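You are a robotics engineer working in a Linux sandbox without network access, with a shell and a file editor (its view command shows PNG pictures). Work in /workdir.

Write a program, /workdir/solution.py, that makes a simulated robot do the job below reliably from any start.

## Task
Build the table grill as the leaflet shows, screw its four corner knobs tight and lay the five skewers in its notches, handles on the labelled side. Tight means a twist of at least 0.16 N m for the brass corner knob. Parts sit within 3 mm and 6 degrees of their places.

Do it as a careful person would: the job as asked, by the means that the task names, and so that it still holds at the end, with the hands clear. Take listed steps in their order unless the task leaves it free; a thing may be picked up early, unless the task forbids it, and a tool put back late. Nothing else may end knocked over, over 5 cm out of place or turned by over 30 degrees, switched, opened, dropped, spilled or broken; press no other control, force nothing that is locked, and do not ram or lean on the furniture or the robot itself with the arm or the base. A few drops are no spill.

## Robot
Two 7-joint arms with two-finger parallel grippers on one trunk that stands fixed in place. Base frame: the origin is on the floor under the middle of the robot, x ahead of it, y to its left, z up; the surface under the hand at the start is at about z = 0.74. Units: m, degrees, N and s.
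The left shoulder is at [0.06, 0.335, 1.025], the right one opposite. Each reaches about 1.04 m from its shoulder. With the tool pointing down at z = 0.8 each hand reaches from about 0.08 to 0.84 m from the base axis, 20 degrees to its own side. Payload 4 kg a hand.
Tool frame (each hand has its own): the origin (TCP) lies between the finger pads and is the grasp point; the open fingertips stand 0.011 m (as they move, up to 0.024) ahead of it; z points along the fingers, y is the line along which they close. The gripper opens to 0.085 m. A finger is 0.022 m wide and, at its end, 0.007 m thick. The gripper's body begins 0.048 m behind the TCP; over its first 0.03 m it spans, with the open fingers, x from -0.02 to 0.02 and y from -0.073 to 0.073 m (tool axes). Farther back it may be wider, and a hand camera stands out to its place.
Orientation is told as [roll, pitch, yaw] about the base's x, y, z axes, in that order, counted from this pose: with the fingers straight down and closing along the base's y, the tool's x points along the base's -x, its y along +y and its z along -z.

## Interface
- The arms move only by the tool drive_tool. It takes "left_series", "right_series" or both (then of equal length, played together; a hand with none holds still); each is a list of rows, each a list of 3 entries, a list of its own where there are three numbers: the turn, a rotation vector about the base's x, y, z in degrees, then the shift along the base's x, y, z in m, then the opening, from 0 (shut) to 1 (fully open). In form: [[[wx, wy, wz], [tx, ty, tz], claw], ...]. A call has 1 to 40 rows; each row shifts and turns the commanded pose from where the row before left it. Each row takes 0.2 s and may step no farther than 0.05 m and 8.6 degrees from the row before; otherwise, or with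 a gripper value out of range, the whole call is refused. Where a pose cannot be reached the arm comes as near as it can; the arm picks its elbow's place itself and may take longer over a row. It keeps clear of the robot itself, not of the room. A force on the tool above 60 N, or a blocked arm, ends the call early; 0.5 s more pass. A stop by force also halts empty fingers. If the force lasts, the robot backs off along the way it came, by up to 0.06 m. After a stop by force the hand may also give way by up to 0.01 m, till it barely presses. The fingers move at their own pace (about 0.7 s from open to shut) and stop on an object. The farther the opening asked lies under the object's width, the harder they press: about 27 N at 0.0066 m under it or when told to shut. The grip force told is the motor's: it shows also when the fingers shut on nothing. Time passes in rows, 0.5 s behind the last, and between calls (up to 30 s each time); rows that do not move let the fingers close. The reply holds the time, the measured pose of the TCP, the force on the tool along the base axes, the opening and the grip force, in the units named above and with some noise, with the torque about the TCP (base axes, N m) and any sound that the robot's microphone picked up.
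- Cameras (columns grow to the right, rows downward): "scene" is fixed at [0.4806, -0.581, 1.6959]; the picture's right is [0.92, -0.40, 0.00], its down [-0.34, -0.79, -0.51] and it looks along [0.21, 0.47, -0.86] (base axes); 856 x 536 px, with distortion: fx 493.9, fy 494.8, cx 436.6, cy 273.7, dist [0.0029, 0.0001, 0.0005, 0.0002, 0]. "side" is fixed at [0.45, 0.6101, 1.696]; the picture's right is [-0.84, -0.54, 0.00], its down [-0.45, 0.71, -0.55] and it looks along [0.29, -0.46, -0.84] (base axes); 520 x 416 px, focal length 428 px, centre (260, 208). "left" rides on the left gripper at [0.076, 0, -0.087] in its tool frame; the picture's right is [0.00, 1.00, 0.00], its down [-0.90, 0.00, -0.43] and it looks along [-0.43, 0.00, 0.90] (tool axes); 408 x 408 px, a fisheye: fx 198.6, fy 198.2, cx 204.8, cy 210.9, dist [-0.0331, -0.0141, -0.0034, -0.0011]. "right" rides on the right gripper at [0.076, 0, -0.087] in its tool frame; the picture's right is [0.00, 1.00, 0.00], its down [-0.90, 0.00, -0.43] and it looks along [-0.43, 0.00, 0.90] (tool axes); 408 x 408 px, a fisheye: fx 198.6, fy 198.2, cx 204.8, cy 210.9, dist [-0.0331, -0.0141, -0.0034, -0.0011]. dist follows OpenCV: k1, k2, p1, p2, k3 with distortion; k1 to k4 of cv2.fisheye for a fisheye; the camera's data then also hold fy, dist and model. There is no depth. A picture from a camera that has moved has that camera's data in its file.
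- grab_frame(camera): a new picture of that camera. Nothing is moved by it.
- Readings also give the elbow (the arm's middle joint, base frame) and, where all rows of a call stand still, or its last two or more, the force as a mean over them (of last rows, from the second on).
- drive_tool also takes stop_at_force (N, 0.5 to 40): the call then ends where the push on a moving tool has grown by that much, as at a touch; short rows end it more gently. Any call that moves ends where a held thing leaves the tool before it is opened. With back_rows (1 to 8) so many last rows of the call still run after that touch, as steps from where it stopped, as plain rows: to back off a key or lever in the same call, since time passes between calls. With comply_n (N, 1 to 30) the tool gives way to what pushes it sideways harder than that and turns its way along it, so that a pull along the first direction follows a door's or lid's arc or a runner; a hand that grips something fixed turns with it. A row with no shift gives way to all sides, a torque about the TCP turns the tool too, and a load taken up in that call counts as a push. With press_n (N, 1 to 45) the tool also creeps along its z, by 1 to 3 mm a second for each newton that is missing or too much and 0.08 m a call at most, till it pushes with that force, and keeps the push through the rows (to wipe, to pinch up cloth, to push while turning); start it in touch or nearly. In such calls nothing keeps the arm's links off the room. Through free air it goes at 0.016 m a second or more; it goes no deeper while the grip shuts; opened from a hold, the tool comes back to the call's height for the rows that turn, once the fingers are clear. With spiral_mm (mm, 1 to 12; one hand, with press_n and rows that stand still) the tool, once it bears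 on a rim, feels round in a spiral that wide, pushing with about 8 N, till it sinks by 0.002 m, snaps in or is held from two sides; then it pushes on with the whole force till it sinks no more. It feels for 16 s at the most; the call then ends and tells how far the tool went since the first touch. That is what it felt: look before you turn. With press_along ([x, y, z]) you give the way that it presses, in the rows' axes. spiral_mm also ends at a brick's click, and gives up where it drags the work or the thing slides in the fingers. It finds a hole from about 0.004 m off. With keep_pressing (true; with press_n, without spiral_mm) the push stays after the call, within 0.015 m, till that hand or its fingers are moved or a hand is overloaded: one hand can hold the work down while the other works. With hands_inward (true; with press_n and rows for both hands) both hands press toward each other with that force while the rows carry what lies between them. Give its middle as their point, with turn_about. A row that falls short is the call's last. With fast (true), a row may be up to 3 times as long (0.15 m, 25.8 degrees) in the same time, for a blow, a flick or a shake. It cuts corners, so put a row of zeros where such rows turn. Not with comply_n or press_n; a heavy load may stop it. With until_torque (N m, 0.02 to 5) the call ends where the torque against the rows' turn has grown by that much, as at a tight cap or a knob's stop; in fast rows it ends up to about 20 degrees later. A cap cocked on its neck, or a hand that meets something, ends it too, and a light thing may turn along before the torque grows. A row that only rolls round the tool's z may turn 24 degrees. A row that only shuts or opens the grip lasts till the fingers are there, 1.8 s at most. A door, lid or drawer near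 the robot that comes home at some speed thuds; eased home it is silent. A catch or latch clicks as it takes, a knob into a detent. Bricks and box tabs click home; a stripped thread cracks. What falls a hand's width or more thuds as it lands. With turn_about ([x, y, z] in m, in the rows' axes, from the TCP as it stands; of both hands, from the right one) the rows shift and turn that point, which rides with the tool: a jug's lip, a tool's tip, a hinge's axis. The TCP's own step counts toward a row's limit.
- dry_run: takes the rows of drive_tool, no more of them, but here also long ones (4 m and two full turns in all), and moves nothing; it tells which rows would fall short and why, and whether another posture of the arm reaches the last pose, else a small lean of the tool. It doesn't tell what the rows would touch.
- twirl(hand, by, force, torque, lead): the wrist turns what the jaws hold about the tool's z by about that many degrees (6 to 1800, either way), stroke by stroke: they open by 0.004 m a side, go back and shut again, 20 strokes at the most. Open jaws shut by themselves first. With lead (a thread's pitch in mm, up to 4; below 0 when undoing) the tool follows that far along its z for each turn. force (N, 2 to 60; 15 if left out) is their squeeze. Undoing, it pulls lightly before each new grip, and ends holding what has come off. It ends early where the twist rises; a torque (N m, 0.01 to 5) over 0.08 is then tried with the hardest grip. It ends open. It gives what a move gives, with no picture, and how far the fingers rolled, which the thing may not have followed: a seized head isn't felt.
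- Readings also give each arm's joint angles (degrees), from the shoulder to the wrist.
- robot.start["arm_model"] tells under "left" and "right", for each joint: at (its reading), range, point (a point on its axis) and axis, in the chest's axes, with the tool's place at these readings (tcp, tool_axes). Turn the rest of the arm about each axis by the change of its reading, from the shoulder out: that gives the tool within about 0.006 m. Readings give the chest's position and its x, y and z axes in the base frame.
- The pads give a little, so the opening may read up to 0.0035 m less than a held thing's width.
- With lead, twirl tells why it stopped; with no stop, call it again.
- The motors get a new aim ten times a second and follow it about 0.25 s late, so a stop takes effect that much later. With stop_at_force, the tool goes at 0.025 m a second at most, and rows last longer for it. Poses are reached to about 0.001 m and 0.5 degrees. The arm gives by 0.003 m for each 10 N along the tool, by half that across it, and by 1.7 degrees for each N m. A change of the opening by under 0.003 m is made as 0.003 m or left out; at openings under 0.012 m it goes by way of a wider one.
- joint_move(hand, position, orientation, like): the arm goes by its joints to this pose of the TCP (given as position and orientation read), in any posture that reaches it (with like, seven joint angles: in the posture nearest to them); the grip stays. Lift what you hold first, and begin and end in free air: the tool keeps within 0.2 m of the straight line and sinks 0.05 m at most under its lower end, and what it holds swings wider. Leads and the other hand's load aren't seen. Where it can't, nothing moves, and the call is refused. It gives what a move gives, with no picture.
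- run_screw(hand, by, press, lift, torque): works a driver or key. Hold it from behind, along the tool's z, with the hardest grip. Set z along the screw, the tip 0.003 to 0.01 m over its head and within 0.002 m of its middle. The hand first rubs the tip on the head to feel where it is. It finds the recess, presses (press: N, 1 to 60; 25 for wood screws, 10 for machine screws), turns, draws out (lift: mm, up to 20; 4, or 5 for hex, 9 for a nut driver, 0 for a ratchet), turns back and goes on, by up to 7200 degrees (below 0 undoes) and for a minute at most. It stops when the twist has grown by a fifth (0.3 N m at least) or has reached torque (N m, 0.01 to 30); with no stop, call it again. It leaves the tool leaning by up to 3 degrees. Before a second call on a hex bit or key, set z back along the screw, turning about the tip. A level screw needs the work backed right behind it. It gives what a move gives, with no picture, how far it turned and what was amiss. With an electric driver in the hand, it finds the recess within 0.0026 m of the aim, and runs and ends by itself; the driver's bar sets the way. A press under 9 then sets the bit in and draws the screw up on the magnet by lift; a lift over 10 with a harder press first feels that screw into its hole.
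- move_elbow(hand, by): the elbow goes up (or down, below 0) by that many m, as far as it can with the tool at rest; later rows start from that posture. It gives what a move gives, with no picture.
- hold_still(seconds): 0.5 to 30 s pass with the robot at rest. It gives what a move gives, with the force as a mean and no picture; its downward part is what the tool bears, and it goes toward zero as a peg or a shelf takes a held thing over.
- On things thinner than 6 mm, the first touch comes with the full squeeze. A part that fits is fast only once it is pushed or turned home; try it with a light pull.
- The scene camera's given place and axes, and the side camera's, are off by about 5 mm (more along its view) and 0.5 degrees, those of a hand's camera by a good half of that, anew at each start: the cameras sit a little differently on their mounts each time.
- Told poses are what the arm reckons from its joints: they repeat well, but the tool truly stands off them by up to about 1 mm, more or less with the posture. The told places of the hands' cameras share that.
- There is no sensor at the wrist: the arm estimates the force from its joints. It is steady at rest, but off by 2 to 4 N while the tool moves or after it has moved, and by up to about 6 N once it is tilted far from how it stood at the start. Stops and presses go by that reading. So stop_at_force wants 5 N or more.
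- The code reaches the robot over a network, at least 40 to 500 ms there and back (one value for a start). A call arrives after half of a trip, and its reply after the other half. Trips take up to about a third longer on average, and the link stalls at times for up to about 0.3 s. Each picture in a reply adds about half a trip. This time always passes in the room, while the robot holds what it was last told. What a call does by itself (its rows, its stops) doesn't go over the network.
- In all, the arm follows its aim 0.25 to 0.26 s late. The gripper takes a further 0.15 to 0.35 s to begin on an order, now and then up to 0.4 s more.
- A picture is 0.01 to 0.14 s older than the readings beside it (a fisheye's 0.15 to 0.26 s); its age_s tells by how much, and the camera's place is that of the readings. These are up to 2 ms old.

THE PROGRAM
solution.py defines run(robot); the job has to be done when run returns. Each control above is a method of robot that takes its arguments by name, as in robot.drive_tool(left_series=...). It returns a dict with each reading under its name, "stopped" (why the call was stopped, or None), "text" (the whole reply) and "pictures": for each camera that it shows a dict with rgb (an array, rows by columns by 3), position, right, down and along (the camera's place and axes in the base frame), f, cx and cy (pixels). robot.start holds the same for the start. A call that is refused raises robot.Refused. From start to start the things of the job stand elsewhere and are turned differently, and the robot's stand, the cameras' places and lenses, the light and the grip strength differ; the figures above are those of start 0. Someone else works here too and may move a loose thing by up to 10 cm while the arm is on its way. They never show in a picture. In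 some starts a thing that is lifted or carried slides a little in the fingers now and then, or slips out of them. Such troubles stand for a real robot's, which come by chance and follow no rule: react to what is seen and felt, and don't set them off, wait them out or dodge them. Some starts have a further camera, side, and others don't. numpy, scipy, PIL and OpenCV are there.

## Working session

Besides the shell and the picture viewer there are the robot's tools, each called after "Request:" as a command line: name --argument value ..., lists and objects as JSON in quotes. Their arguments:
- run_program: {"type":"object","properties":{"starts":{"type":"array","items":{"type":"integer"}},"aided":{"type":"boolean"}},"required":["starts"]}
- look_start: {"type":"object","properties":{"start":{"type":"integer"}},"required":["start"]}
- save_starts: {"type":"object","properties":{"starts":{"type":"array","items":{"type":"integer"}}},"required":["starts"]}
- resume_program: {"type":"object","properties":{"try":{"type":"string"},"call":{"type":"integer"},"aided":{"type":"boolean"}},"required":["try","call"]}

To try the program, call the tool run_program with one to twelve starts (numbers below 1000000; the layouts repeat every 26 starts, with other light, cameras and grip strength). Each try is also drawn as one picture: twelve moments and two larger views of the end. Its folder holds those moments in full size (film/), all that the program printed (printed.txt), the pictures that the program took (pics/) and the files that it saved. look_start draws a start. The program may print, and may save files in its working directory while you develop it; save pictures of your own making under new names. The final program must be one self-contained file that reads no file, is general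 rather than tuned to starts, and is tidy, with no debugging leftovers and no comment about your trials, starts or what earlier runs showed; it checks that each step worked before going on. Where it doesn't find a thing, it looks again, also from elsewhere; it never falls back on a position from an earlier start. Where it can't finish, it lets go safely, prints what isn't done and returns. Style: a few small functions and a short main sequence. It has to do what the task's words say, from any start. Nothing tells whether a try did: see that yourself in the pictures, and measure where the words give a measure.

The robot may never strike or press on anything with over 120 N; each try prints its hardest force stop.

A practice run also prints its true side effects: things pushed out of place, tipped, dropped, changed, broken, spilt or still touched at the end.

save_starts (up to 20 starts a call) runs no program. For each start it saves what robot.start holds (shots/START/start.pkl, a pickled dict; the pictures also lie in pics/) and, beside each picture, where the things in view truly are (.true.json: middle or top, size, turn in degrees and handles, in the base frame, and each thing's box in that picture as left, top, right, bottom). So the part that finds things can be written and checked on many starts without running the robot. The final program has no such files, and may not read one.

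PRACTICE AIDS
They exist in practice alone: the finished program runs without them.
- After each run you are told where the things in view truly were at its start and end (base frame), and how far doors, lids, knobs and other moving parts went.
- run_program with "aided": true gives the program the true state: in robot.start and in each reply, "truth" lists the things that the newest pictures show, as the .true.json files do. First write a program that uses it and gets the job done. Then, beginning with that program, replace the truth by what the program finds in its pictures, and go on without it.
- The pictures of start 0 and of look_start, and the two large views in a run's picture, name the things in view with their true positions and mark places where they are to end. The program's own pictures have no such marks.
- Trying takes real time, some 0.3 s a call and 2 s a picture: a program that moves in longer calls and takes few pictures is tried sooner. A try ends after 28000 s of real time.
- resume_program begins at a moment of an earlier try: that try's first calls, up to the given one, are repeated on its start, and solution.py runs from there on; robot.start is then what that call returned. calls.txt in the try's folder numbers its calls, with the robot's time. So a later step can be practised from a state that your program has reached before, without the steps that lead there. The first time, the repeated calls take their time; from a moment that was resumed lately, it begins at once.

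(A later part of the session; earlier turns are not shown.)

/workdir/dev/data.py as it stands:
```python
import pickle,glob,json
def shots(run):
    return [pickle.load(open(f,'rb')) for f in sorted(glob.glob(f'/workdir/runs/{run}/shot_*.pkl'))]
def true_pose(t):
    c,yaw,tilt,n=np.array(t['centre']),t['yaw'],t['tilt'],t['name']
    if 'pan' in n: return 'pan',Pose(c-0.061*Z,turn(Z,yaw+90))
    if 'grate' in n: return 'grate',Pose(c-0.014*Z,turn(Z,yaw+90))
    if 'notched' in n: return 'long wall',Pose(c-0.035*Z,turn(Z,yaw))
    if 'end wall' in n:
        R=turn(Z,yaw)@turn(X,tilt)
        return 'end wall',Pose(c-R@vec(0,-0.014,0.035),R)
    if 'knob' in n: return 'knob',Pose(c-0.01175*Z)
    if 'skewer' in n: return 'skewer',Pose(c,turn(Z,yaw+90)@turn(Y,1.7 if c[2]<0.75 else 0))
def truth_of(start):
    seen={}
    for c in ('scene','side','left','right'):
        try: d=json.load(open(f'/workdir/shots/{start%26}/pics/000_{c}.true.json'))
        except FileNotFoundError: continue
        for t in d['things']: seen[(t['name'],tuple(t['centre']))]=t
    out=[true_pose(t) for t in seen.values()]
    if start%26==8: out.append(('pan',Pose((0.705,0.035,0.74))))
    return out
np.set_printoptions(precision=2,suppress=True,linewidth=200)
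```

```bash
cd /workdir && cat src/d_arms.py src/e_shop.py
```

```text
# ---------------------------------------------------------------- the arms

UPPER_ARM, FOREARM, WRIST = 0.4208, 0.3143, 0.3094
REACH = 0.728
CLEAR_HEIGHT = TABLE + 0.18


def hand_down(p, facing, lean=0.0, toward=0.0):
    """The fingers down but for a lean toward one compass direction, with the camera on the side of another."""
    return Pose(p, turn(turn(Z, toward) @ -Y, lean) @ turn(Z, facing) @ turn(X, 180))


class Arm:
    def __init__(self, robot, state, name):
        self.robot, self.state, self.name = robot, state, name
        self.side = 1 if name == "left" else -1
        self.shoulder = state["chest position"] + vec(0.06, 0.335 * self.side, 0)
        self.home = hand_down((0.42, 0.45 * self.side, 1.05), 0)
        self.opening = min(self.gap, OPEN)
        self.eye, self.bias, self.white = Pose(), 0 * X, None
        self.load, self.grasp, self.plan = None, None, None
        self.hold = None     # the tool's pose, as the arm reckons it, in the load's frame

    def read(self, key):
        return self.state[f"{self.name}_{key}"]

    @property
    def pose(self):
        R = Rotation.from_euler("xyz", self.read("orientation"), degrees=True).as_matrix()
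        return Pose(self.read("position") + self.bias, R @ turn(Y, 180))

    @property
    def gap(self):
        return float(self.read("finger_gap"))

    @property
    def balls(self):
        """The hand with what it holds, in the tool frame."""
        balls = hand_balls(round(self.gap, 3))
        if self.load is None:
            return balls
        hull = self.load.kind.hull
        return np.vstack([balls, np.c_[self.hold.inv() @ hull[:, :3], hull[:, 3]]])

    @property
    def body(self):
        """Balls that fill the hand and the arm where they are now."""
        balls, pose, elbow = hand_balls(round(self.gap, 3)), self.pose, self.read("elbow")
        links = np.vstack([np.linspace(pose.back(WRIST).p, elbow, 7), np.linspace(elbow, self.shoulder, 8)])
        return np.vstack([np.c_[pose @ balls[:, :3], balls[:, 3]], np.c_[links, np.full(15, 0.065)]])

    def posture(self, poses):
        """For tool poses, with the elbow up and a little out: the reach to the wrist, and in degrees
        the wrist's bend, the forearm's roll and the hand's whole twist against the elbow's hinge."""
        way = poses.back(WRIST).p - self.shoulder
        reach, way = norm(way), unit(way)
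        hinge, length = unit(np.cross(Z + 0.2 * self.side * Y, way)), np.clip(reach, 0.2, 0.734)[..., None]
        ahead = (UPPER_ARM ** 2 - FOREARM ** 2 + length ** 2) / (2 * length)
        forearm = unit((length - ahead) * way - np.sqrt(UPPER_ARM ** 2 - ahead ** 2) * np.cross(way, hinge))
        roll = np.degrees(np.arctan2(dot(hinge, poses.z), dot(np.cross(hinge, forearm), poses.z)))
        hinge = hinge - (forearm + poses.z) * (dot(hinge, poses.z) / (1 + dot(forearm, poses.z)))[..., None]
        return reach, angle(forearm, poses.z), roll, np.degrees(np.arctan2(-dot(hinge, poses.x), -dot(hinge, poses.y)))

    def strain(self, poses):
        """How awkward tool poses are for this arm; endless where it can't take them."""
        reach, bend, roll, twist = self.posture(poses)
        wrist, spin = poses.back(WRIST).p, np.abs(twist) + 0.6 * np.abs(roll)
        able = (reach < REACH) & (reach > 0.3) & (bend < 106) & (bend > 20) & (spin < 155)
        able &= (wrist[..., 0] > 0.25) & (wrist[..., 1] * self.side > -0.2) & (wrist[..., 2] > TABLE + 0.1)
        cost = 2 * np.exp((reach - REACH) / 0.012) + np.exp((bend - 106) / 8) + np.exp((30 - bend) / 8)
        return np.where(able, cost + 1.5 * np.exp((spin - 155) / 15), np.inf)

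    def eased(self, pose):
        """A pose drawn in toward the shoulder as far as it takes to make it an easy one."""
        pulls = np.linspace(0, 0.2, 21)
        poses = pose + pulls[:, None] * unit((self.shoulder - pose.back(WRIST).p) * (1, 1, 0))
        return poses[(self.strain(poses) + 30 * pulls).argmin()]

    def between(self, start, end, t, twist):
        """Poses on the way from one with that twist: the wrist goes straight, and the hand turns the way it is free to."""
        tilt = unit(np.cross(start.z, end.z)) * angle(start.z, end.z)
        roll = rotvec((turn(tilt) @ start.R).T @ end.R)[2]
        roll += 360 * np.round((self.posture(end)[3] - twist - roll) / 360)
        R = turn(tilt, t) @ start.R @ turn(Z, t * roll)
        return Pose(start.back(WRIST).p + t[:, None] * (end.back(WRIST).p - start.back(WRIST).p), R).back(-WRIST)

    def path(self, targets, step=0.048, spin=8.4):
        joints = self.read("joint angles")
        chain, twist, t = [self.pose[None]], self.side * (joints[4] + joints[6]), np.linspace(0, 1, 81)
        for target in targets:
            poses = self.between(chain[-1][-1], target, t, twist)
            steps, reach = poses[:-1].twist_to(poses[1:]), self.posture(poses)[0]
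            elbow = np.sqrt(np.maximum(UPPER_ARM + FOREARM - reach, 0)) / 0.06
            need = np.max([norm(steps[:, :3]) * MM / step, norm(steps[:, 3:]) / spin, np.abs(np.diff(elbow))], axis=0)
            gone = np.cumsum(np.r_[0, need + 1e-6])
            ticks = np.interp(np.linspace(0, gone[-1], int(gone[-1]) + 2), gone, t)
            chain.append(self.between(chain[-1][-1], target, ticks[1:], twist))
            twist = self.posture(target)[3]
        return Pose.join(chain)

    def rows(self, path, rest=0):
        claw = min(self.opening / OPEN, 1.0)
        steps = [[rotvec(b.R @ a.R.T).tolist(), (b.p - a.p).tolist(), claw] for a, b in zip(path[:-1], path[1:])]
        return steps + [[[0, 0, 0], [0, 0, 0], claw]] * rest

    def call(self, control, **arguments):
        try:
            reply = getattr(self.robot, control)(**arguments)
        except self.robot.Refused as refusal:
            raise Trouble(f"{control} was refused: {refusal}")
        self.state.update(reply)
        return reply

    def drive(self, rows, **options):
        """Tells whether a touch or a twist, if one was asked for, ended the rows early."""
        for i in range(0, len(rows), 40):
            reply = self.call("drive_tool", **{f"{self.name}_series": rows[i:i + 40]}, **options)
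            stopped = reply["stopped"]
            if self.load is not None and self.opening == 0 and ("left the tool" in str(stopped) or self.gap < 0.4 * self.grasp.width):
                self.load.pose = self.pose @ self.hold.inv()
                thing, self.load = self.load, None
                raise Slip(thing)
            if "force" in str(stopped) and not options:
                raise Trouble(f"the {self.name} hand struck something: {stopped}")
            if "out of reach" in reply["text"] or (stopped and not options):
                note(0, 'stuck', self.name, stopped, self.read('position'), self.read('orientation'), self.read('joint angles'), self.read('force'), reply['text'][:500].replace('\n', ' '))  #dev
                raise Stuck(f"the {self.name} arm stopped short: {stopped or 'out of reach'}")
            if stopped:
                return True
        return False

    def move(self, *targets, step=0.048, spin=8.4, rest=0, **options):
        return self.drive(self.rows(self.path(targets, step, spin), rest), **options)

    def settle(self, target):
        """Comes to rest at a pose close by, taking out what the arm falls short of it."""
        for _ in range(3):
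            self.move(target, step=0.01, spin=3, rest=1)
            if norm(self.pose.twist_to(target) * (1, 1, 1, 2, 2, 2)) < 0.4:
                return

    def open_to(self, opening):
        self.opening = opening
        self.drive(self.rows(self.pose[None], 1))

    def raised(self, pose, height=CLEAR_HEIGHT):
        balls = self.balls
        return self.eased(pose + Z * max(height - ((pose @ balls[:, :3])[:, 2] - balls[:, 3]).min(), 0))

    def detours(self, target):
        """Lists of poses by way of which a target may be reached: the plain ones, then some drawn by lot."""
        start, random = self.pose, np.random.default_rng(0)
        up, down, direct = self.raised(start), self.raised(target), self.path([target], 0.02, 2)
        middle = direct[len(direct) // 2]
        hub = Pose((min(middle.p[0], 0.55), *middle.p[1:]), turn(np.cross(middle.z, -Z), 50) @ middle.R)
        yield from ([], [up], [down], [up, down], [up, self.raised(hub, CLEAR_HEIGHT + 0.05), down])
        for i in range(24):
            out, into = (end.back(random.choice((0, 0.05))) + random.uniform(0, 0.12) * Z for end in (start, target))
            height = CLEAR_HEIGHT + random.uniform(0, 0.08)
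            high = (out, hub + random.normal(0, 0.06, 3), into) if i % 2 else (out, into)
            yield [out, *(self.raised(pose, height) for pose in high), into]

    def route(self, target, solids):
        """The first way to a pose that keeps well clear of these solids and of the joints' ends, else the clearest."""
        ways = []
        for vias in self.detours(target):
            poses = self.path(vias + [target], 0.02, 8)
            reach, bend = self.posture(poses)[:2]
            gaps, gone = solids.clearance(poses, self.balls), np.cumsum(norm(np.diff(poses.p, axis=0, prepend=poses.p[:1])))
            wanted = np.minimum(np.minimum(gaps[0] + 0.15 * gone, gaps[-1] + 0.15 * (gone[-1] - gone)), 0.03)
            if gaps.min() > min(0.004, gaps[0] - 0.001, gaps[-1] - 0.001) and reach.max() < max(reach[0], reach[-1], REACH) + 0.002:
                ways.append(((gaps - wanted).min() - 0.02 * (bend.max() > 112), vias))
                if ways[-1][0] > -0.003 - 0.001 * len(ways):
                    break
        if not ways:
            raise NoWay(f"no clear way for the {self.name} arm")
        slack, vias = max(ways, key=lambda way: way[0])
        note(2, 'travel', self.name, len(ways), len(vias), '%.3f' % slack)  #dev
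        return [via for via in vias for _ in range(2)] + [target]

    def travel(self, target, solids):
        """Goes to a pose; where the arm sticks it tries more slowly, and at last from a fresh posture."""
        for attempt, pace in enumerate((1, 0.5, 0.6)):
            try:
                if attempt == 2:
                    self.unwind()
                self.move(*self.route(target, solids), step=0.048 * pace, spin=8.4 * pace, rest=1)
                return self.lift_elbow()
            except Stuck:
                if attempt == 2 or norm(self.read("force")) > 15:
                    raise

    def unwind(self):
        """Goes by the joints to an easy posture, high above where the hand is."""
        facing = np.degrees(np.arctan2(self.pose.x[1], self.pose.x[0])).clip(-60, 60)
        goal = self.raised(hand_down(self.pose.p, facing), CLEAR_HEIGHT + 0.1)
        orientation = Rotation.from_matrix(goal.R @ turn(Y, 180)).as_euler("xyz", degrees=True)
        self.call("joint_move", hand=self.name, position=goal.p.tolist(), orientation=orientation.tolist(), like=[0, 40, 0, 75, 0, 65, 0])

    def lift_elbow(self):
        way = unit(self.pose.back(WRIST).p - self.shoulder)
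        if angle(np.cross(way, self.read("elbow") - self.shoulder), np.cross(way, Z + 0.2 * self.side * Y)) > 50:
            note(1, 'elbow', self.name, self.read("elbow"))  #dev
            self.call("move_elbow", hand=self.name, by=0.25)


# ---------------------------------------------------------------- keeping track of the table

def all_vantages():
    """Tool poses from which the camera sees the origin, the directions it then looks in, and what each costs."""
    rows = grid((0.18, 0.23, 0.29), range(0, 360, 30), (35, 52, 70), range(0, 360, 30), range(4))
    distance, bearing, dip, spin, aim = rows.T
    sight = turn(Z, bearing) @ turn(Y, 90 + dip)
    offsets = turn([(-14, 0, 0), (-14, 28, 0), (-14, -28, 0), (-35, 0, 0)])[aim.astype(int)]
    tools = Pose(-distance[:, None] * sight[..., 2], sight @ turn(Z, spin) @ offsets) @ MOUNT.inv()
    return tools, sight[..., 2], 8 * distance + 0.25 * (aim > 0) + (angle(tools.z, -Z) / 65) ** 4


VANTAGES, SIGHTS, VANTAGE_COSTS = all_vantages()
# Camera places and facings for the left hand; the right one mirrors them.
SURVEYS = (((0.56, 0.52, 30), (0.80, 0.46, 10), (0.78, 0.20, -15), (0.54, 0.16, -30), (0.52, 0.36, -100)),
           ((0.50, 0.62, -40), (0.72, 0.60, -90), (0.82, 0.32, 70), (0.68, 0.30, 120), (0.62, 0.02, 60), (0.50, 0.22, 20)))
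PAN_VIEWS = ((-125, 25, -90), (-70, 35, -80), (-20, 25, -20), (20, 40, 30), (65, 22, 10))


class Shop:
    """The robot and what it knows of the things on the table."""

    def __init__(self, robot):
        state = dict(robot.start)
        self.arms = [Arm(robot, state, name) for name in ("left", "right")]
        self.things, self.pan, self.bench = [], None, None
        self.pan_home, self.pan_goal = None, None
        self.lost = []       # where things were last seen that are to be looked for
        self.turned, self.tight = collections.Counter(), set()     # by the knobs' seats
        self.oriented = self.started = self.checked = False
        self.random = np.random.default_rng(1)

    def other(self, arm):
        return self.arms[arm is self.arms[0]]

    def besides(self, *things):
        return [thing for thing in self.things if thing not in things]

    @property
    def grill(self):
        return [thing for thing in self.things if thing is self.pan or thing.seat is not None]

    def loose(self, kind):
        return [thing for thing in self.things if thing.kind is kind and thing.seat is None]

    def occupant(self, seat):
        return next((thing for thing in self.things if thing.seat is seat), None)

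    def forget(self, thing):
        """Notes that a thing has to be looked for."""
        if thing is self.pan:
            self.oriented = False
        elif thing in self.things:
            self.things.remove(thing)
            self.lost.append(thing.middle)

    def obstacles(self, arm):
        return Solids.join([solids_of(self.besides(arm.load)), Solids.of_balls(self.other(arm).body + (0, 0, 0, 0.02))])

    def go(self, arm, target):
        arm.travel(target, self.obstacles(arm))

    def park(self, arm):
        if norm(arm.pose.p - arm.home.p) > 0.02:
            self.go(arm, arm.home)

    def look(self, arm):
        picture = arm.call("grab_frame", camera=arm.name)["pictures"][arm.name]
        keep_picture(self, arm, picture)  #dev
        return View(picture, arm, self.other(arm).body)

    def look_from(self, arm, tool):
        self.go(arm, arm.eased(tool))
        return self.look(arm)

    def go_to_see(self, arm, points, taste, subject=None):
        """Takes the camera to the best free place to see these points from; taste is a cost for each line of sight."""
        tools, now = VANTAGES + points.mean(0), arm.pose
        cost = VANTAGE_COSTS + arm.strain(tools) + taste + norm(tools.p - now.p) + angle(tools.z, now.z) / 150
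        cost += np.abs(arm.posture(tools)[3] - arm.posture(now)[3]) / 200 + 0.2 * self.random.random(len(cost))
        cost += 4 * (angle((tools @ MOUNT).inv() @ points, Z) > 52).mean(1)
        obstacles, fingers, options = self.obstacles(arm), Solids.of_balls(finger_balls(arm.opening)), []
        screens = Solids.join([solids_of(self.besides(subject)), Solids.of_balls(self.other(arm).body)])
        for i in np.argsort(cost)[:800]:
            if not np.isfinite(cost[i]) or sum(option[0] < cost[i] for option in options) >= 3:
                break
            if obstacles.gaps(tools[i], arm.balls).min(initial=1) > 0.03:
                hidden = screens.hide(points, (tools[i] @ MOUNT).p) | fingers.hide(tools[i].inv() @ points, MOUNT.p)
                options.append((cost[i] + 4 * hidden.mean(), i))
        for _, i in sorted(options)[:4]:
            with contextlib.suppress(NoWay):
                return self.go(arm, tools[i])
        raise Trouble(f"no place for the {arm.name} camera")

    def views_of(self, arm, points, count=2, subject=None):
        """Pictures of some points from directions that differ well."""
        views = []
        for _ in range(count):
            taste = sum(3 * np.exp(-(angle(SIGHTS, points.mean(0) - view.camera.p) / 45) ** 2) for view in views)
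            self.go_to_see(arm, points, taste, subject)
            views.append(self.look(arm))
        return views

    def survey(self, stations):
        views = []
        for arm in self.arms:
            self.park(self.other(arm))
            arm.opening = 0
            for x, y, facing in stations:
                tool = hand_down(0 * X, arm.side * facing, 25, arm.side * np.clip(facing, -40, 40))
                views.append(self.look_from(arm, tool + (vec(x, arm.side * y, 1.06) - (tool @ MOUNT).p)))
            if arm.white is None:
                arm.white = table_colour([view for view in views if view.arm is arm])
        return views

    def pan_views(self, arm):
        self.park(self.other(arm))
        views = []
        for facing, lean, toward in PAN_VIEWS:
            tool = hand_down(0 * X, arm.side * facing, lean, arm.side * toward)
            tool += self.pan.pose.p + 0.05 * Z - tool @ MOUNT @ vec(0, -0.035, 0.248)
            views.append(self.look_from(arm, tool + Z * max(TABLE + 0.175 - tool.p[2], 0)))
        return views

    def find_pan(self):
        """Finds the pan, and by it the cameras' seats on their mounts; gives the views that it has taken."""
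        views = []
        for stations in SURVEYS:
            views += self.survey(stations)
            if found := discover(PAN, views, [], level_grid(Pose(TABLE * Z), (0.45, 1), (-0.4, 0.4)), 1):
                break
        else:
            raise Trouble("the pan is not to be seen")
        if self.pan is None:
            self.things, self.pan = found, found[0]
        self.place_pan(found[0].pose)
        poses, others = {}, solids_of(self.besides(self.pan))
        for arm in self.arms[::-1]:
            views += self.pan_views(arm)
            poses[arm] = calibrate(arm, self.pan.pose, [view for view in views if view.arm is arm], others)
        self.place_pan(levelled(Pose(*(np.mean([getattr(p, part) for p in poses.values()], axis=0) for part in "pR"))))
        for arm, pose in poses.items():
            arm.bias = arm.bias + self.pan.pose.p - pose.p
        return views

    def get_bearings(self):
        views = self.find_pan()
        if self.bench is None:
            self.pan_home = self.pan_goal = self.pan.pose
            self.find_furniture(views)
        self.find_parts(views)
        if any(self.missing(kind) for kind in PARTS):
            self.find_parts(views + self.survey(SURVEYS[1]))
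        self.oriented = True

    def find_furniture(self, views):
        starts = Pose(self.pan.pose.p + grid(np.arange(-0.12, 0.13, 0.012), np.arange(-0.12, 0.13, 0.012), [0]))
        self.bench = Thing(BENCH, Evidence(BENCH, views, self.things).climb(starts))
        places = self.bench.pose @ grid(np.arange(0.13, 0.3, 0.015), np.arange(-0.2, 0.21, 0.015), [0])
        starts = Pose.join([Pose(places, turn(Z, yaw)) @ LEAFLET.upright for yaw in (-8, 0, 8)])
        leaflet = Evidence(LEAFLET, views, self.things).focus(places.mean(0) + 0.1 * Z, 8).climb(starts)
        self.things += [self.bench, Thing(LEAFLET, leaflet)]

    def missing(self, kind):
        return len(kind.seats) - sum(thing.kind is kind for thing in self.things)

    def find_parts(self, views, places=None):
        for kind in PARTS:
            if self.missing(kind):
                homes = [self.bench.pose @ home for home in kind.homes if places is None]
                homes += [self.pan.pose @ seat for seat in kind.seats if self.occupant(seat) is None and self.started]
                area = level_grid(self.bench.pose, (-0.24, 0.4), (-0.61, 0.61)) if places is None else places
                found = discover(kind, views, self.things, area, self.missing(kind), homes)
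                self.things += found
                for thing in found: judge(self, thing, 'found')  #dev

    def look_around(self, point, count):
        arm, centre = self.arms[int(point[1] < 0)], vec(*point[:2], TABLE)
        self.park(self.other(arm))
        arm.opening = 0
        return self.views_of(arm, centre + grid((-0.04, 0.04), (-0.04, 0.04), [0.05]), count)

    def search_around(self, point):
        """Looks for missing parts near a point, then all over the table, then round the grill, then from elsewhere."""
        views = self.look_around(point, 3)
        self.find_parts(views, level_grid(Pose((*point[:2], TABLE)), (-0.15, 0.15), (-0.15, 0.15), 0.004))
        corners = self.pan.pose @ grid((-0.09, 0.09), (-0.13, 0.13), [0])
        for more in (lambda: self.survey(SURVEYS[0]), lambda: [view for at in corners for view in self.look_around(at, 2)],
                     lambda: self.survey(SURVEYS[1])):
            if any(self.missing(kind) for kind in PARTS):
                views += more()
                self.find_parts(views)

    def refine(self, thing, views, scale=0.5):
        """Fits a thing to fresh views, the last of which too has to bear it out."""
        kind, others = thing.kind, self.besides(thing)
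        evidence = Evidence(kind, views, others)
        pose = evidence.sharpened(thing.pose, scale)
        merit, latest = evidence.merit(pose), Evidence(kind, views[-1:], others).merit(pose, 0.4)
        if min(merit - 0.05, latest) < LIKELY:
            note(0, 'gone', thing.kind.name, '%.2f %.2f' % (merit, latest), (thing.pose @ kind.spot * 1000).round())  #dev
            raise Gone(thing)
        thing.pose = kind.like(pose, thing.pose)
        judge(self, thing, 'refined %.2f %.2f' % (merit, latest))  #dev

    def inspect(self, arm, thing):
        self.park(self.other(arm))
        return self.views_of(arm, thing.pose @ thing.kind.landmarks, 2, thing)

    def place_pan(self, pose):
        step = pose @ self.pan.pose.inv()
        for thing in self.grill:
            thing.pose = step @ thing.pose

    def register(self, views):
        """Follows the pan, and sets each view right by where it shows the pan."""
        others = solids_of(self.besides(self.pan))
        pose = fit_edges(PAN, self.pan.pose, views, others, vec(1.5, 1.5, 0.1, 0.02, 0.02, 0.6))
        self.place_pan(levelled(pose))
        for view in views:
            seen = fit_edges(PAN, self.pan.pose, [view], others, vec(0.4, 0.4, 0.4, 0.05, 0.05, 0.1), 0 * WOBBLE)
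            view.correction = self.pan.pose @ seen.inv()
        share = edge_share(PAN, self.pan.pose, views, others)
        judge(self, self.pan, 'pan %.2f' % share, 2)  #dev
        if share < (0.4 if len(self.grill) < 4 else 0.15):
            raise Gone(self.pan)

    def see_load(self, arm, views, scale=1.0):
        """Finds how the part sits between the fingers, which leave it free only to slide along their pads."""
        thing, kind, hold, tool = arm.load, arm.load.kind, arm.grasp.hold, views[0].correction @ arm.pose
        evidence = Evidence(kind, views, [other for other in self.besides(thing) if other.kind.colour == kind.colour])
        evidence.solids = solids_of(self.besides(thing))
        pose = evidence.refit(tool @ hold.inv(), scale * kind.slide, hold, 0.2 * WOBBLE)
        slid = hold.twist_to(pose.inv() @ tool)
        thing.pose, arm.hold = pose, pose.inv() @ arm.pose
        arm.grasp = arm.grasp._replace(hold=hold.nudged(slid * IN_PADS))
        note(1, 'slid', slid, '%.2f' % evidence.merit(pose))  #dev
        judge(self, thing, 'held')  #dev
```

```bash
cd /workdir && cat src/f_plan.py dev/fake.py
```

```text
# ---------------------------------------------------------------- planning

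Plan = collections.namedtuple("Plan", "cost thing arm grasp start end final")
EASY = 7     # the effort up to which no other way is looked for


def efforts(arm, kind, pose, solids, picking, allowed=True, lift=0.03):
    """For each grasp, the least effort of taking a part from a pose or bringing it there, and the like pose that has it."""
    poses = pose @ kind.same
    tools = poses[:, None] @ (kind.picks if picking else kind.holds)
    cost = np.where(allowed, np.maximum(arm.strain(tools), arm.strain(tools + lift * Z)), np.inf)
    for i, g in np.argwhere(np.isfinite(cost)):
        grasp = kind.grasps[g]
        gaps = solids.gaps(tools[i, g], hand_balls(grasp.opening if picking else grasp.width + RELEASE))
        cost[i, g] += 4 * np.exp(-gaps / 0.003).sum() + grasp.cost / 2 if gaps.min(initial=1) > 0 else np.inf
    return cost.min(0), poses[cost.argmin(0)]


def fewest(costs, count=12):
    return np.isfinite(costs) & (costs <= np.sort(costs)[:count].max())


def free_rests(shop, thing, count):
    """Poses in which a thing could be put down, clear of the others and well clear of where the pan is or will be."""
    kind, found = thing.kind, []
    clutter = Solids.join([solids_of(shop.besides(shop.bench, thing)), shop.bench.solids[1:]])
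    pans = Solids.join([PAN.solids.at(pose) for pose in (shop.pan.pose, shop.pan_home, shop.pan_goal)])
    for _ in range(40 * count):
        pose = shop.bench.pose @ kind.rest(shop.random)
        if clutter.gaps(pose, kind.hull).min(initial=1) > 0.015 and pans.gaps(pose, kind.hull).min(initial=1) > 0.06:
            found.append(pose)
            if len(found) == count:
                break
    return found


class Moves:
    """The ways of getting a thing to a goal; the more often it has failed, the more the choice is left to chance."""

    def __init__(self, shop, thing, goal):
        self.shop, self.thing, self.solids = shop, thing, solids_of(shop.besides(thing))
        kind, self.take = thing.kind, {}
        self.bring = {arm: efforts(arm, kind, goal, self.solids, False, kind.firm, kind.hover) for arm in shop.arms}
        for arm in shop.arms:
            cost, poses = efforts(arm, kind, thing.pose, self.solids, True)
            self.take[arm] = cost + np.clip(thing.tries - 1, 0, 4) * shop.random.random(len(cost)), poses
        self.ease = min(cost.min() for cost, _ in self.take.values())
        self.direct = min((self.plan(arm, self.bring[arm], True) for arm in shop.arms), key=lambda plan: plan.cost)

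    def plan(self, arm, bringing, final, extra=0):
        total = self.take[arm][0] + bringing[0] + extra
        g = total.argmin()
        return Plan(total[g], self.thing, arm, self.thing.kind.grasps[g], self.take[arm][1][g], bringing[1][g], final)

    def by_rest(self, best):
        """The best plan that puts it down where it is easier to take on from, if that is better than a given one."""
        shop, kind = self.shop, self.thing.kind
        for rest in free_rests(shop, self.thing, 40 + 120 // len(kind.same)) if np.isfinite(self.ease) else ():
            onward = min((efforts(arm, kind, rest, self.solids, True, fewest(cost, 24))[0] + cost).min() for arm, (cost, _) in self.bring.items())
            onward = 2 + min(onward, 30 + angle(rest.z, Z) / 10)
            for arm in shop.arms if onward + self.ease < best.cost else ():
                bringing = efforts(arm, kind, rest, self.solids, False, fewest(self.take[arm][0], 24))
                best = min(best, self.plan(arm, bringing, False, onward), key=lambda plan: plan.cost)
        return best


def plan_move(shop, things, goal, aside=False):
    """The easiest move of one of these things to a goal, or else aside to where it can be taken there from."""
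    moves = min((Moves(shop, thing, goal) for thing in things), key=lambda moves: min(
        moves.direct.cost, EASY + 3 + moves.ease) + moves.thing.tries + 8 * norm(moves.thing.middle - shop.pan.pose.p))
    best = moves.direct._replace(cost=np.inf) if aside else moves.direct
    if best.cost > EASY:
        best = moves.by_rest(best)
    if not np.isfinite(best.cost):
        moves.thing.tries += 1
        raise Trouble(f"no way to move the {moves.thing.kind.name}")
    note(0, 'plan', best.thing.kind.name, best.arm.name, '%.1f' % best.cost, best.final, (best.thing.middle * 1000).round(), 'lean %.0f slant %.0f' % (angle(best.grasp.hold.z, -Z), angle(best.grasp.pick.z, best.grasp.hold.z)), '' if best.final else (best.end.p * 1000).round())  #dev
    return best


def shut_in(shop, kind):
    """The parts whose turn comes after this kind's and that can be taken now, but hardly once the grill has grown."""
    for index in range(PARTS.index(kind) + 1, len(PARTS)):
        later = PARTS[index]
        built = [Thing(PAN, shop.pan_home)] + [Thing(k, shop.pan_home @ seat) for k in PARTS[:index] for seat in k.seats]
        for thing in shop.loose(later) if later is not LONG_WALL else ():
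            if thing.tries < 3 and solids_of(built).gaps(thing.pose, later.hull).min(initial=1) < 0.06:
                others = shop.besides(thing)
                left = [other for other in others if other not in shop.grill and other.kind not in PARTS[:index]]
                now, then = (min(efforts(arm, later, thing.pose, solids_of(things), True)[0].min() for arm in shop.arms)
                             for things in (others, left + built))
                note(2, 'shut in?', later.name, '%.1f %.1f' % (now, then))  #dev
                if then > max(EASY, now + 2):
                    yield thing


def blockers(shop, goal):
    """The things that the pan would meet if it were slid to a goal."""
    start = shop.pan.pose
    way = start.nudged(np.c_[np.linspace(0, 1, 6)] * start.twist_to(goal)) @ PAN.hull[PAN.hull[:, 2] < 0.08, :3]
    gaps = {thing: np.array([thing.solids.distances(points).min(1) for points in way]) for thing in shop.besides(*shop.grill)}
    return [thing for thing, gap in gaps.items() if (gap < np.minimum(gap[0], 0.008) - 0.0005).any()]


def plan_slide(shop, kind, seat):
    """Where the pan has to be for a seat to be within easy reach; for the smaller parts, that is where it stood."""
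    if kind not in (GRATE, LONG_WALL):
        return shop.pan_home if kind is END_WALL and len(shop.grill) < 6 else shop.pan.pose

    def effort(twist):
        goal = shop.pan.pose.nudged(twist)
        in_the_way = blockers(shop, goal) if any(twist) else []
        if any(thing.kind not in PARTS or thing.kind is LONG_WALL for thing in in_the_way):
            return np.inf
        grill = solids_of(shop.grill).at(goal @ shop.pan.pose.inv())
        solids = Solids.join([grill, solids_of(shop.besides(*shop.grill, *in_the_way, *shop.loose(kind)))])
        least = min(efforts(arm, kind, goal @ seat, solids, False, kind.firm, kind.hover)[0].min() for arm in shop.arms)
        return least + norm(twist[:3]) / 40 + abs(twist[5]) / 12 + 3 * len(in_the_way)

    twists = sorted(grid((0, -15, -30, -60, -90), [0], [0], [0], [0], range(-20, 21, 5)), key=norm)
    best = twists[0] if effort(twists[0]) < 5 else min(twists, key=effort)
    if any(best): note(0, 'slide', best, effort(best))  #dev
    return shop.pan.pose.nudged(best)
"""Kinematic stand-in for the robot: tests planning and flow on the true layouts."""
import sys; sys.path.insert(0,'/workdir/dev')
from pk import *
import pk
exec(open('/workdir/dev/data.py').read())
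import json
class Fake:
    class Refused(Exception): pass
    def __init__(s,start,truth):
        s.start={k:v for k,v in pickle.load(open(f'/workdir/shots/{start%26}/start.pkl','rb')).items() if k not in('pictures','arm_model','truth')}
        s.state=dict(s.start); s.start['chest position']=s.state['chest position']=np.array(s.start['chest position'])
        s.arms={n:Arm(s,s.state,n) for n in('left','right')}; s.true=truth; s.held={}; s.hits={}; s.turn=collections.Counter(); s.hook=None
        for a in s.arms.values(): s.put(a,a.pose)
    def put(s,a,pose):
        n=a.name; s.state[n+'_position']=np.array(pose.p); s.state[n+'_orientation']=Rotation.from_matrix(pose.R@turn(Y,180)).as_euler('xyz',degrees=True)
        reach,bend,roll,twist=a.posture(pose); s.state[n+'_joint angles']=[0,0,0,0,0,0,a.side*float(twist)]
        way=unit(pose.back(WRIST).p-a.shoulder); hinge=unit(np.cross(Z+0.2*a.side*Y,way)); L=min(reach,0.734); ah=(UPPER_ARM**2-FOREARM**2+L*L)/(2*L)
        s.state[n+'_elbow']=a.shoulder+ah*way+np.sqrt(max(UPPER_ARM**2-ah*ah,0))*np.cross(way,hinge)
        if n in s.held:
            t,h=s.held[n]; new=pose@h.inv()
            if t.kind is PAN:
                if n=='left':
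                    step=levelled(new)@t.pose.inv()
                    for o in s.true:
                        if o is t or o.seat: o.pose=step@o.pose
            elif not t.seat: t.pose=new
        return reach,bend
    def check(s,a):
        mine=s.held.get(a.name,(None,))[0]; pose=a.pose; balls=hand_balls(round(a.gap,3))
        for t in s.true:
            if t is mine or (mine is not None and mine.kind is PAN and t.seat): continue
            g=t.solids.gaps(pose,balls).min(initial=1)
            if g<-0.0025 and not(t.kind is KNOB and norm(t.middle-pose.p)<0.02): s.hit('hand',a,t,g)
            if mine is not None and not mine.seat and t.kind is not BENCH and not(mine.kind is KNOB and t.kind is PAN):
                g=t.solids.gaps(mine.pose,mine.kind.hull).min(initial=1)
                if g<-0.0046: s.hit(mine.kind.name,a,t,g)
        o=s.arms['right' if a.name=='left' else 'left']; g=Solids.of_balls(o.body).gaps(Pose(),a.body).min(initial=1)
        if g<0.0: s.hit('arm',a,Thing(PAN,Pose()),g)
    def hit(s,what,a,t,g):
        k=(what,a.name,t.kind.name,int(s.state['time']//30)*30); s.hits[k]=min(s.hits.get(k,0),round(g*1000,1))
    def grip(s,a,opening):
        n=a.name
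        if opening>0:
            if n in s.held: s.release(s.held.pop(n)[0])
            s.state[n+'_finger_gap']=opening; return
        if n in s.held or a.gap==0: return
        s.state[n+'_finger_gap']=0.0
        for t in s.true:
            if t.kind is PAN:
                if min(norm(t.pose.inv()@a.pose.p-(-0.0618,y,0.108)) for y in(-.127,.127))<0.004: s.held[n]=(t,t.pose.inv()@a.pose); s.state[n+'_finger_gap']=0.0156
            elif t.kind in PARTS and norm(t.middle-a.pose.p)<0.2:
                tw=((t.pose@t.kind.same)[:,None]@t.kind.picks); tw=Pose.join([tw]).twist_to(a.pose)
                d=norm(tw*((1,1,1,.3,.3,.3) if not(t.kind is KNOB and t.seat) else (1,1,.3,0,0,0))); i,g=divmod(d.argmin(),len(t.kind.grasps))
                if d.min()<6:
                    gr=t.kind.grasps[g]; s.state[n+'_finger_gap']=gr.width
                    if not(t.kind is KNOB and t.seat): t.seat=None; s.held[n]=(t,t.kind.same[i]@gr.hold)
                    else: s.held[n]=(t,Pose())
                    return
    def release(s,t):
        pan=[o for o in s.true if o.kind is PAN][0]
        for seat in t.kind.seats:
            if not t.seat and norm((pan.pose@seat).p-t.pose.p)<0.005: t.pose=t.kind.like(pan.pose@seat,t.pose); t.seat=True
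        if not t.seat and t.kind is not PAN: t.pose=t.pose+Z*(TABLE-(t.pose@t.kind.corners)[:,2].min()) if t.kind is not SKEWER else t.pose+0.0015*Z
    def reply(s,stopped=None,text=''):
        return dict(s.state,stopped=stopped,text=text)
    def drive_tool(s,left_series=None,right_series=None,fast=False,until_torque=None,**o):
        S={n:r for n,r in(('left',left_series),('right',right_series)) if r}; text=''
        for i in range(len(next(iter(S.values())))):
            s.state['time']+=0.2
            for n,rows in S.items():
                w,t,c=rows[i]; a=s.arms[n]
                assert len(rows)<=40 and norm(vec(*w))<=8.6*(1+2*fast) and norm(vec(*t))<=0.05*(1+2*fast),(w,t)
                s.grip(a,c*OPEN); new=Pose(a.pose.p+t,turn(vec(*w))@a.pose.R); reach,bend,_,tw=a.posture(new)
                if reach>0.7345 or bend>117 or abs(tw)>178: note(0,'FAKE reach %.3f bend %.0f twist %.0f'%(reach,bend,tw)); return s.reply(None,'out of reach')
                s.put(a,new)
                k=s.held.get(n,(None,))[0]
                if k is not None and k.kind is KNOB and k.seat:
                    s.turn[k]-=w[2]
                    if s.turn[k]>2130: return s.reply('the twist rose')
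                elif i%2==0 or i==len(rows)-1: s.check(a)
                if s.hook and s.hook(s,a): return s.reply('the held thing left the tool')
        s.state['time']+=1.0
        return s.reply()
    def twirl(s,hand,**o):
        k=min((t for t in s.true if t.kind is KNOB),key=lambda t:norm(t.middle-s.arms[hand].pose.p))
        if s.turn[k]>2130 and k.pose.p[2]>0.855: k.pose=k.pose+-0.006*Z
        return s.reply('rose' if s.turn[k]>2130 else None)
    def move_elbow(s,**o): return s.reply()
    def joint_move(s,hand,position,orientation,like):
        s.put(s.arms[hand],Pose(position,Rotation.from_euler('xyz',orientation,degrees=True).as_matrix()@turn(Y,180))); return s.reply()
LOG=[]
def note(level,*a):
    line='%5.0f c%3.0f '%(R.state['time'],time.process_time()-T0)+' '.join(map(str,a))
    if level==0: LOG.append(line)
    if DEBUG and level<=int(DEBUG): sys.stdout.write(line+'\n')
pk.note=note; pk.start_notes=lambda shop:None; pk.knob_truth=lambda *a:''; pk.print=lambda *a:note(0,'!!',*a)
class V:
    def __init__(s,arm): s.arm=arm; s.camera=arm.pose@MOUNT; s.correction=Pose()
def nearest(thing): return min((t for t in R.true if t.kind is thing.kind),key=lambda t:norm(t.middle-thing.middle))
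def find_parts(self,views,places=None):
    for t in R.true:
        if t.kind in PARTS and self.missing(t.kind) and all(norm(o.middle-t.middle)>0.008 for o in self.things if o.kind is t.kind): self.things.append(Thing(t.kind,t.pose))
def find_pan(self):
    self.survey(SURVEYS[0]); self.pan=Thing(PAN,[t for t in R.true if t.kind is PAN][0].pose); self.things=[self.pan]
    for arm in self.arms[::-1]: self.pan_views(arm)
    return []
def find_furniture(self,views):
    self.things+=[Thing(t.kind,t.pose) for t in R.true if t.kind in(BENCH,LEAFLET)]; self.bench=self.things[1]
def refine(self,thing,views,scale=0.5):
    t=nearest(thing)
    if norm(t.middle-thing.middle)>0.015: raise Gone(thing)
    thing.pose=thing.kind.like(t.pose,thing.pose)
def see_load(self,arm,views,scale=1):
    arm.load.pose=arm.load.kind.like(R.held[arm.name][0].pose,arm.load.pose); arm.hold=arm.load.pose.inv()@arm.pose
Shop.find_parts,Shop.find_pan,Shop.find_furniture,Shop.refine,Shop.see_load=find_parts,find_pan,find_furniture,refine,see_load
Shop.look=lambda self,arm:V(arm); Shop.register=lambda self,views:self.place_pan(nearest(self.pan).pose); pk.table_colour=lambda v:1
FULL=pickle.load(open('/workdir/tmp/layouts.pkl','rb'))
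def world(start):
    return [Thing(KINDS[n],Pose(p,Rm)) for n,p,Rm in FULL[start%26]]
def play(start,change=None,hook=None):
    global R,T0
    T0=time.process_time(); LOG.clear(); truth=world(start)
    if change: change(truth)
    R=Fake(start,truth); R.hook=hook; run(R)
    ok=sum(bool(t.seat) for t in truth)==15 and sum(v>2130 for v in R.turn.values())==4
    plans=[l for l in LOG if ' plan ' in l]; bad=[l for l in LOG if '!! While' in l or 'FAKE' in l or 'Not done' in l]
    cost=[float(l.split(' True ')[0].split()[-1]) for l in plans if ' True ' in l]
    out='%d %s t%.0f c%.0f relays %d slides %d maxcost %.1f'%(start,'ok' if ok else 'FAILED',R.state['time'],time.process_time()-T0,sum(' False ' in l for l in plans)//2,sum(' slide ' in l for l in LOG),max(cost,default=0))
    sys.stdout.write(out+(' HITS %s'%R.hits if R.hits else '')+''.join('\n      '+l[:150] for l in bad[:6])+'\n'); sys.stdout.flush()
    return ok
if __name__=='__main__':
    for s in map(int,sys.argv[1].split(',')): play(s)
```

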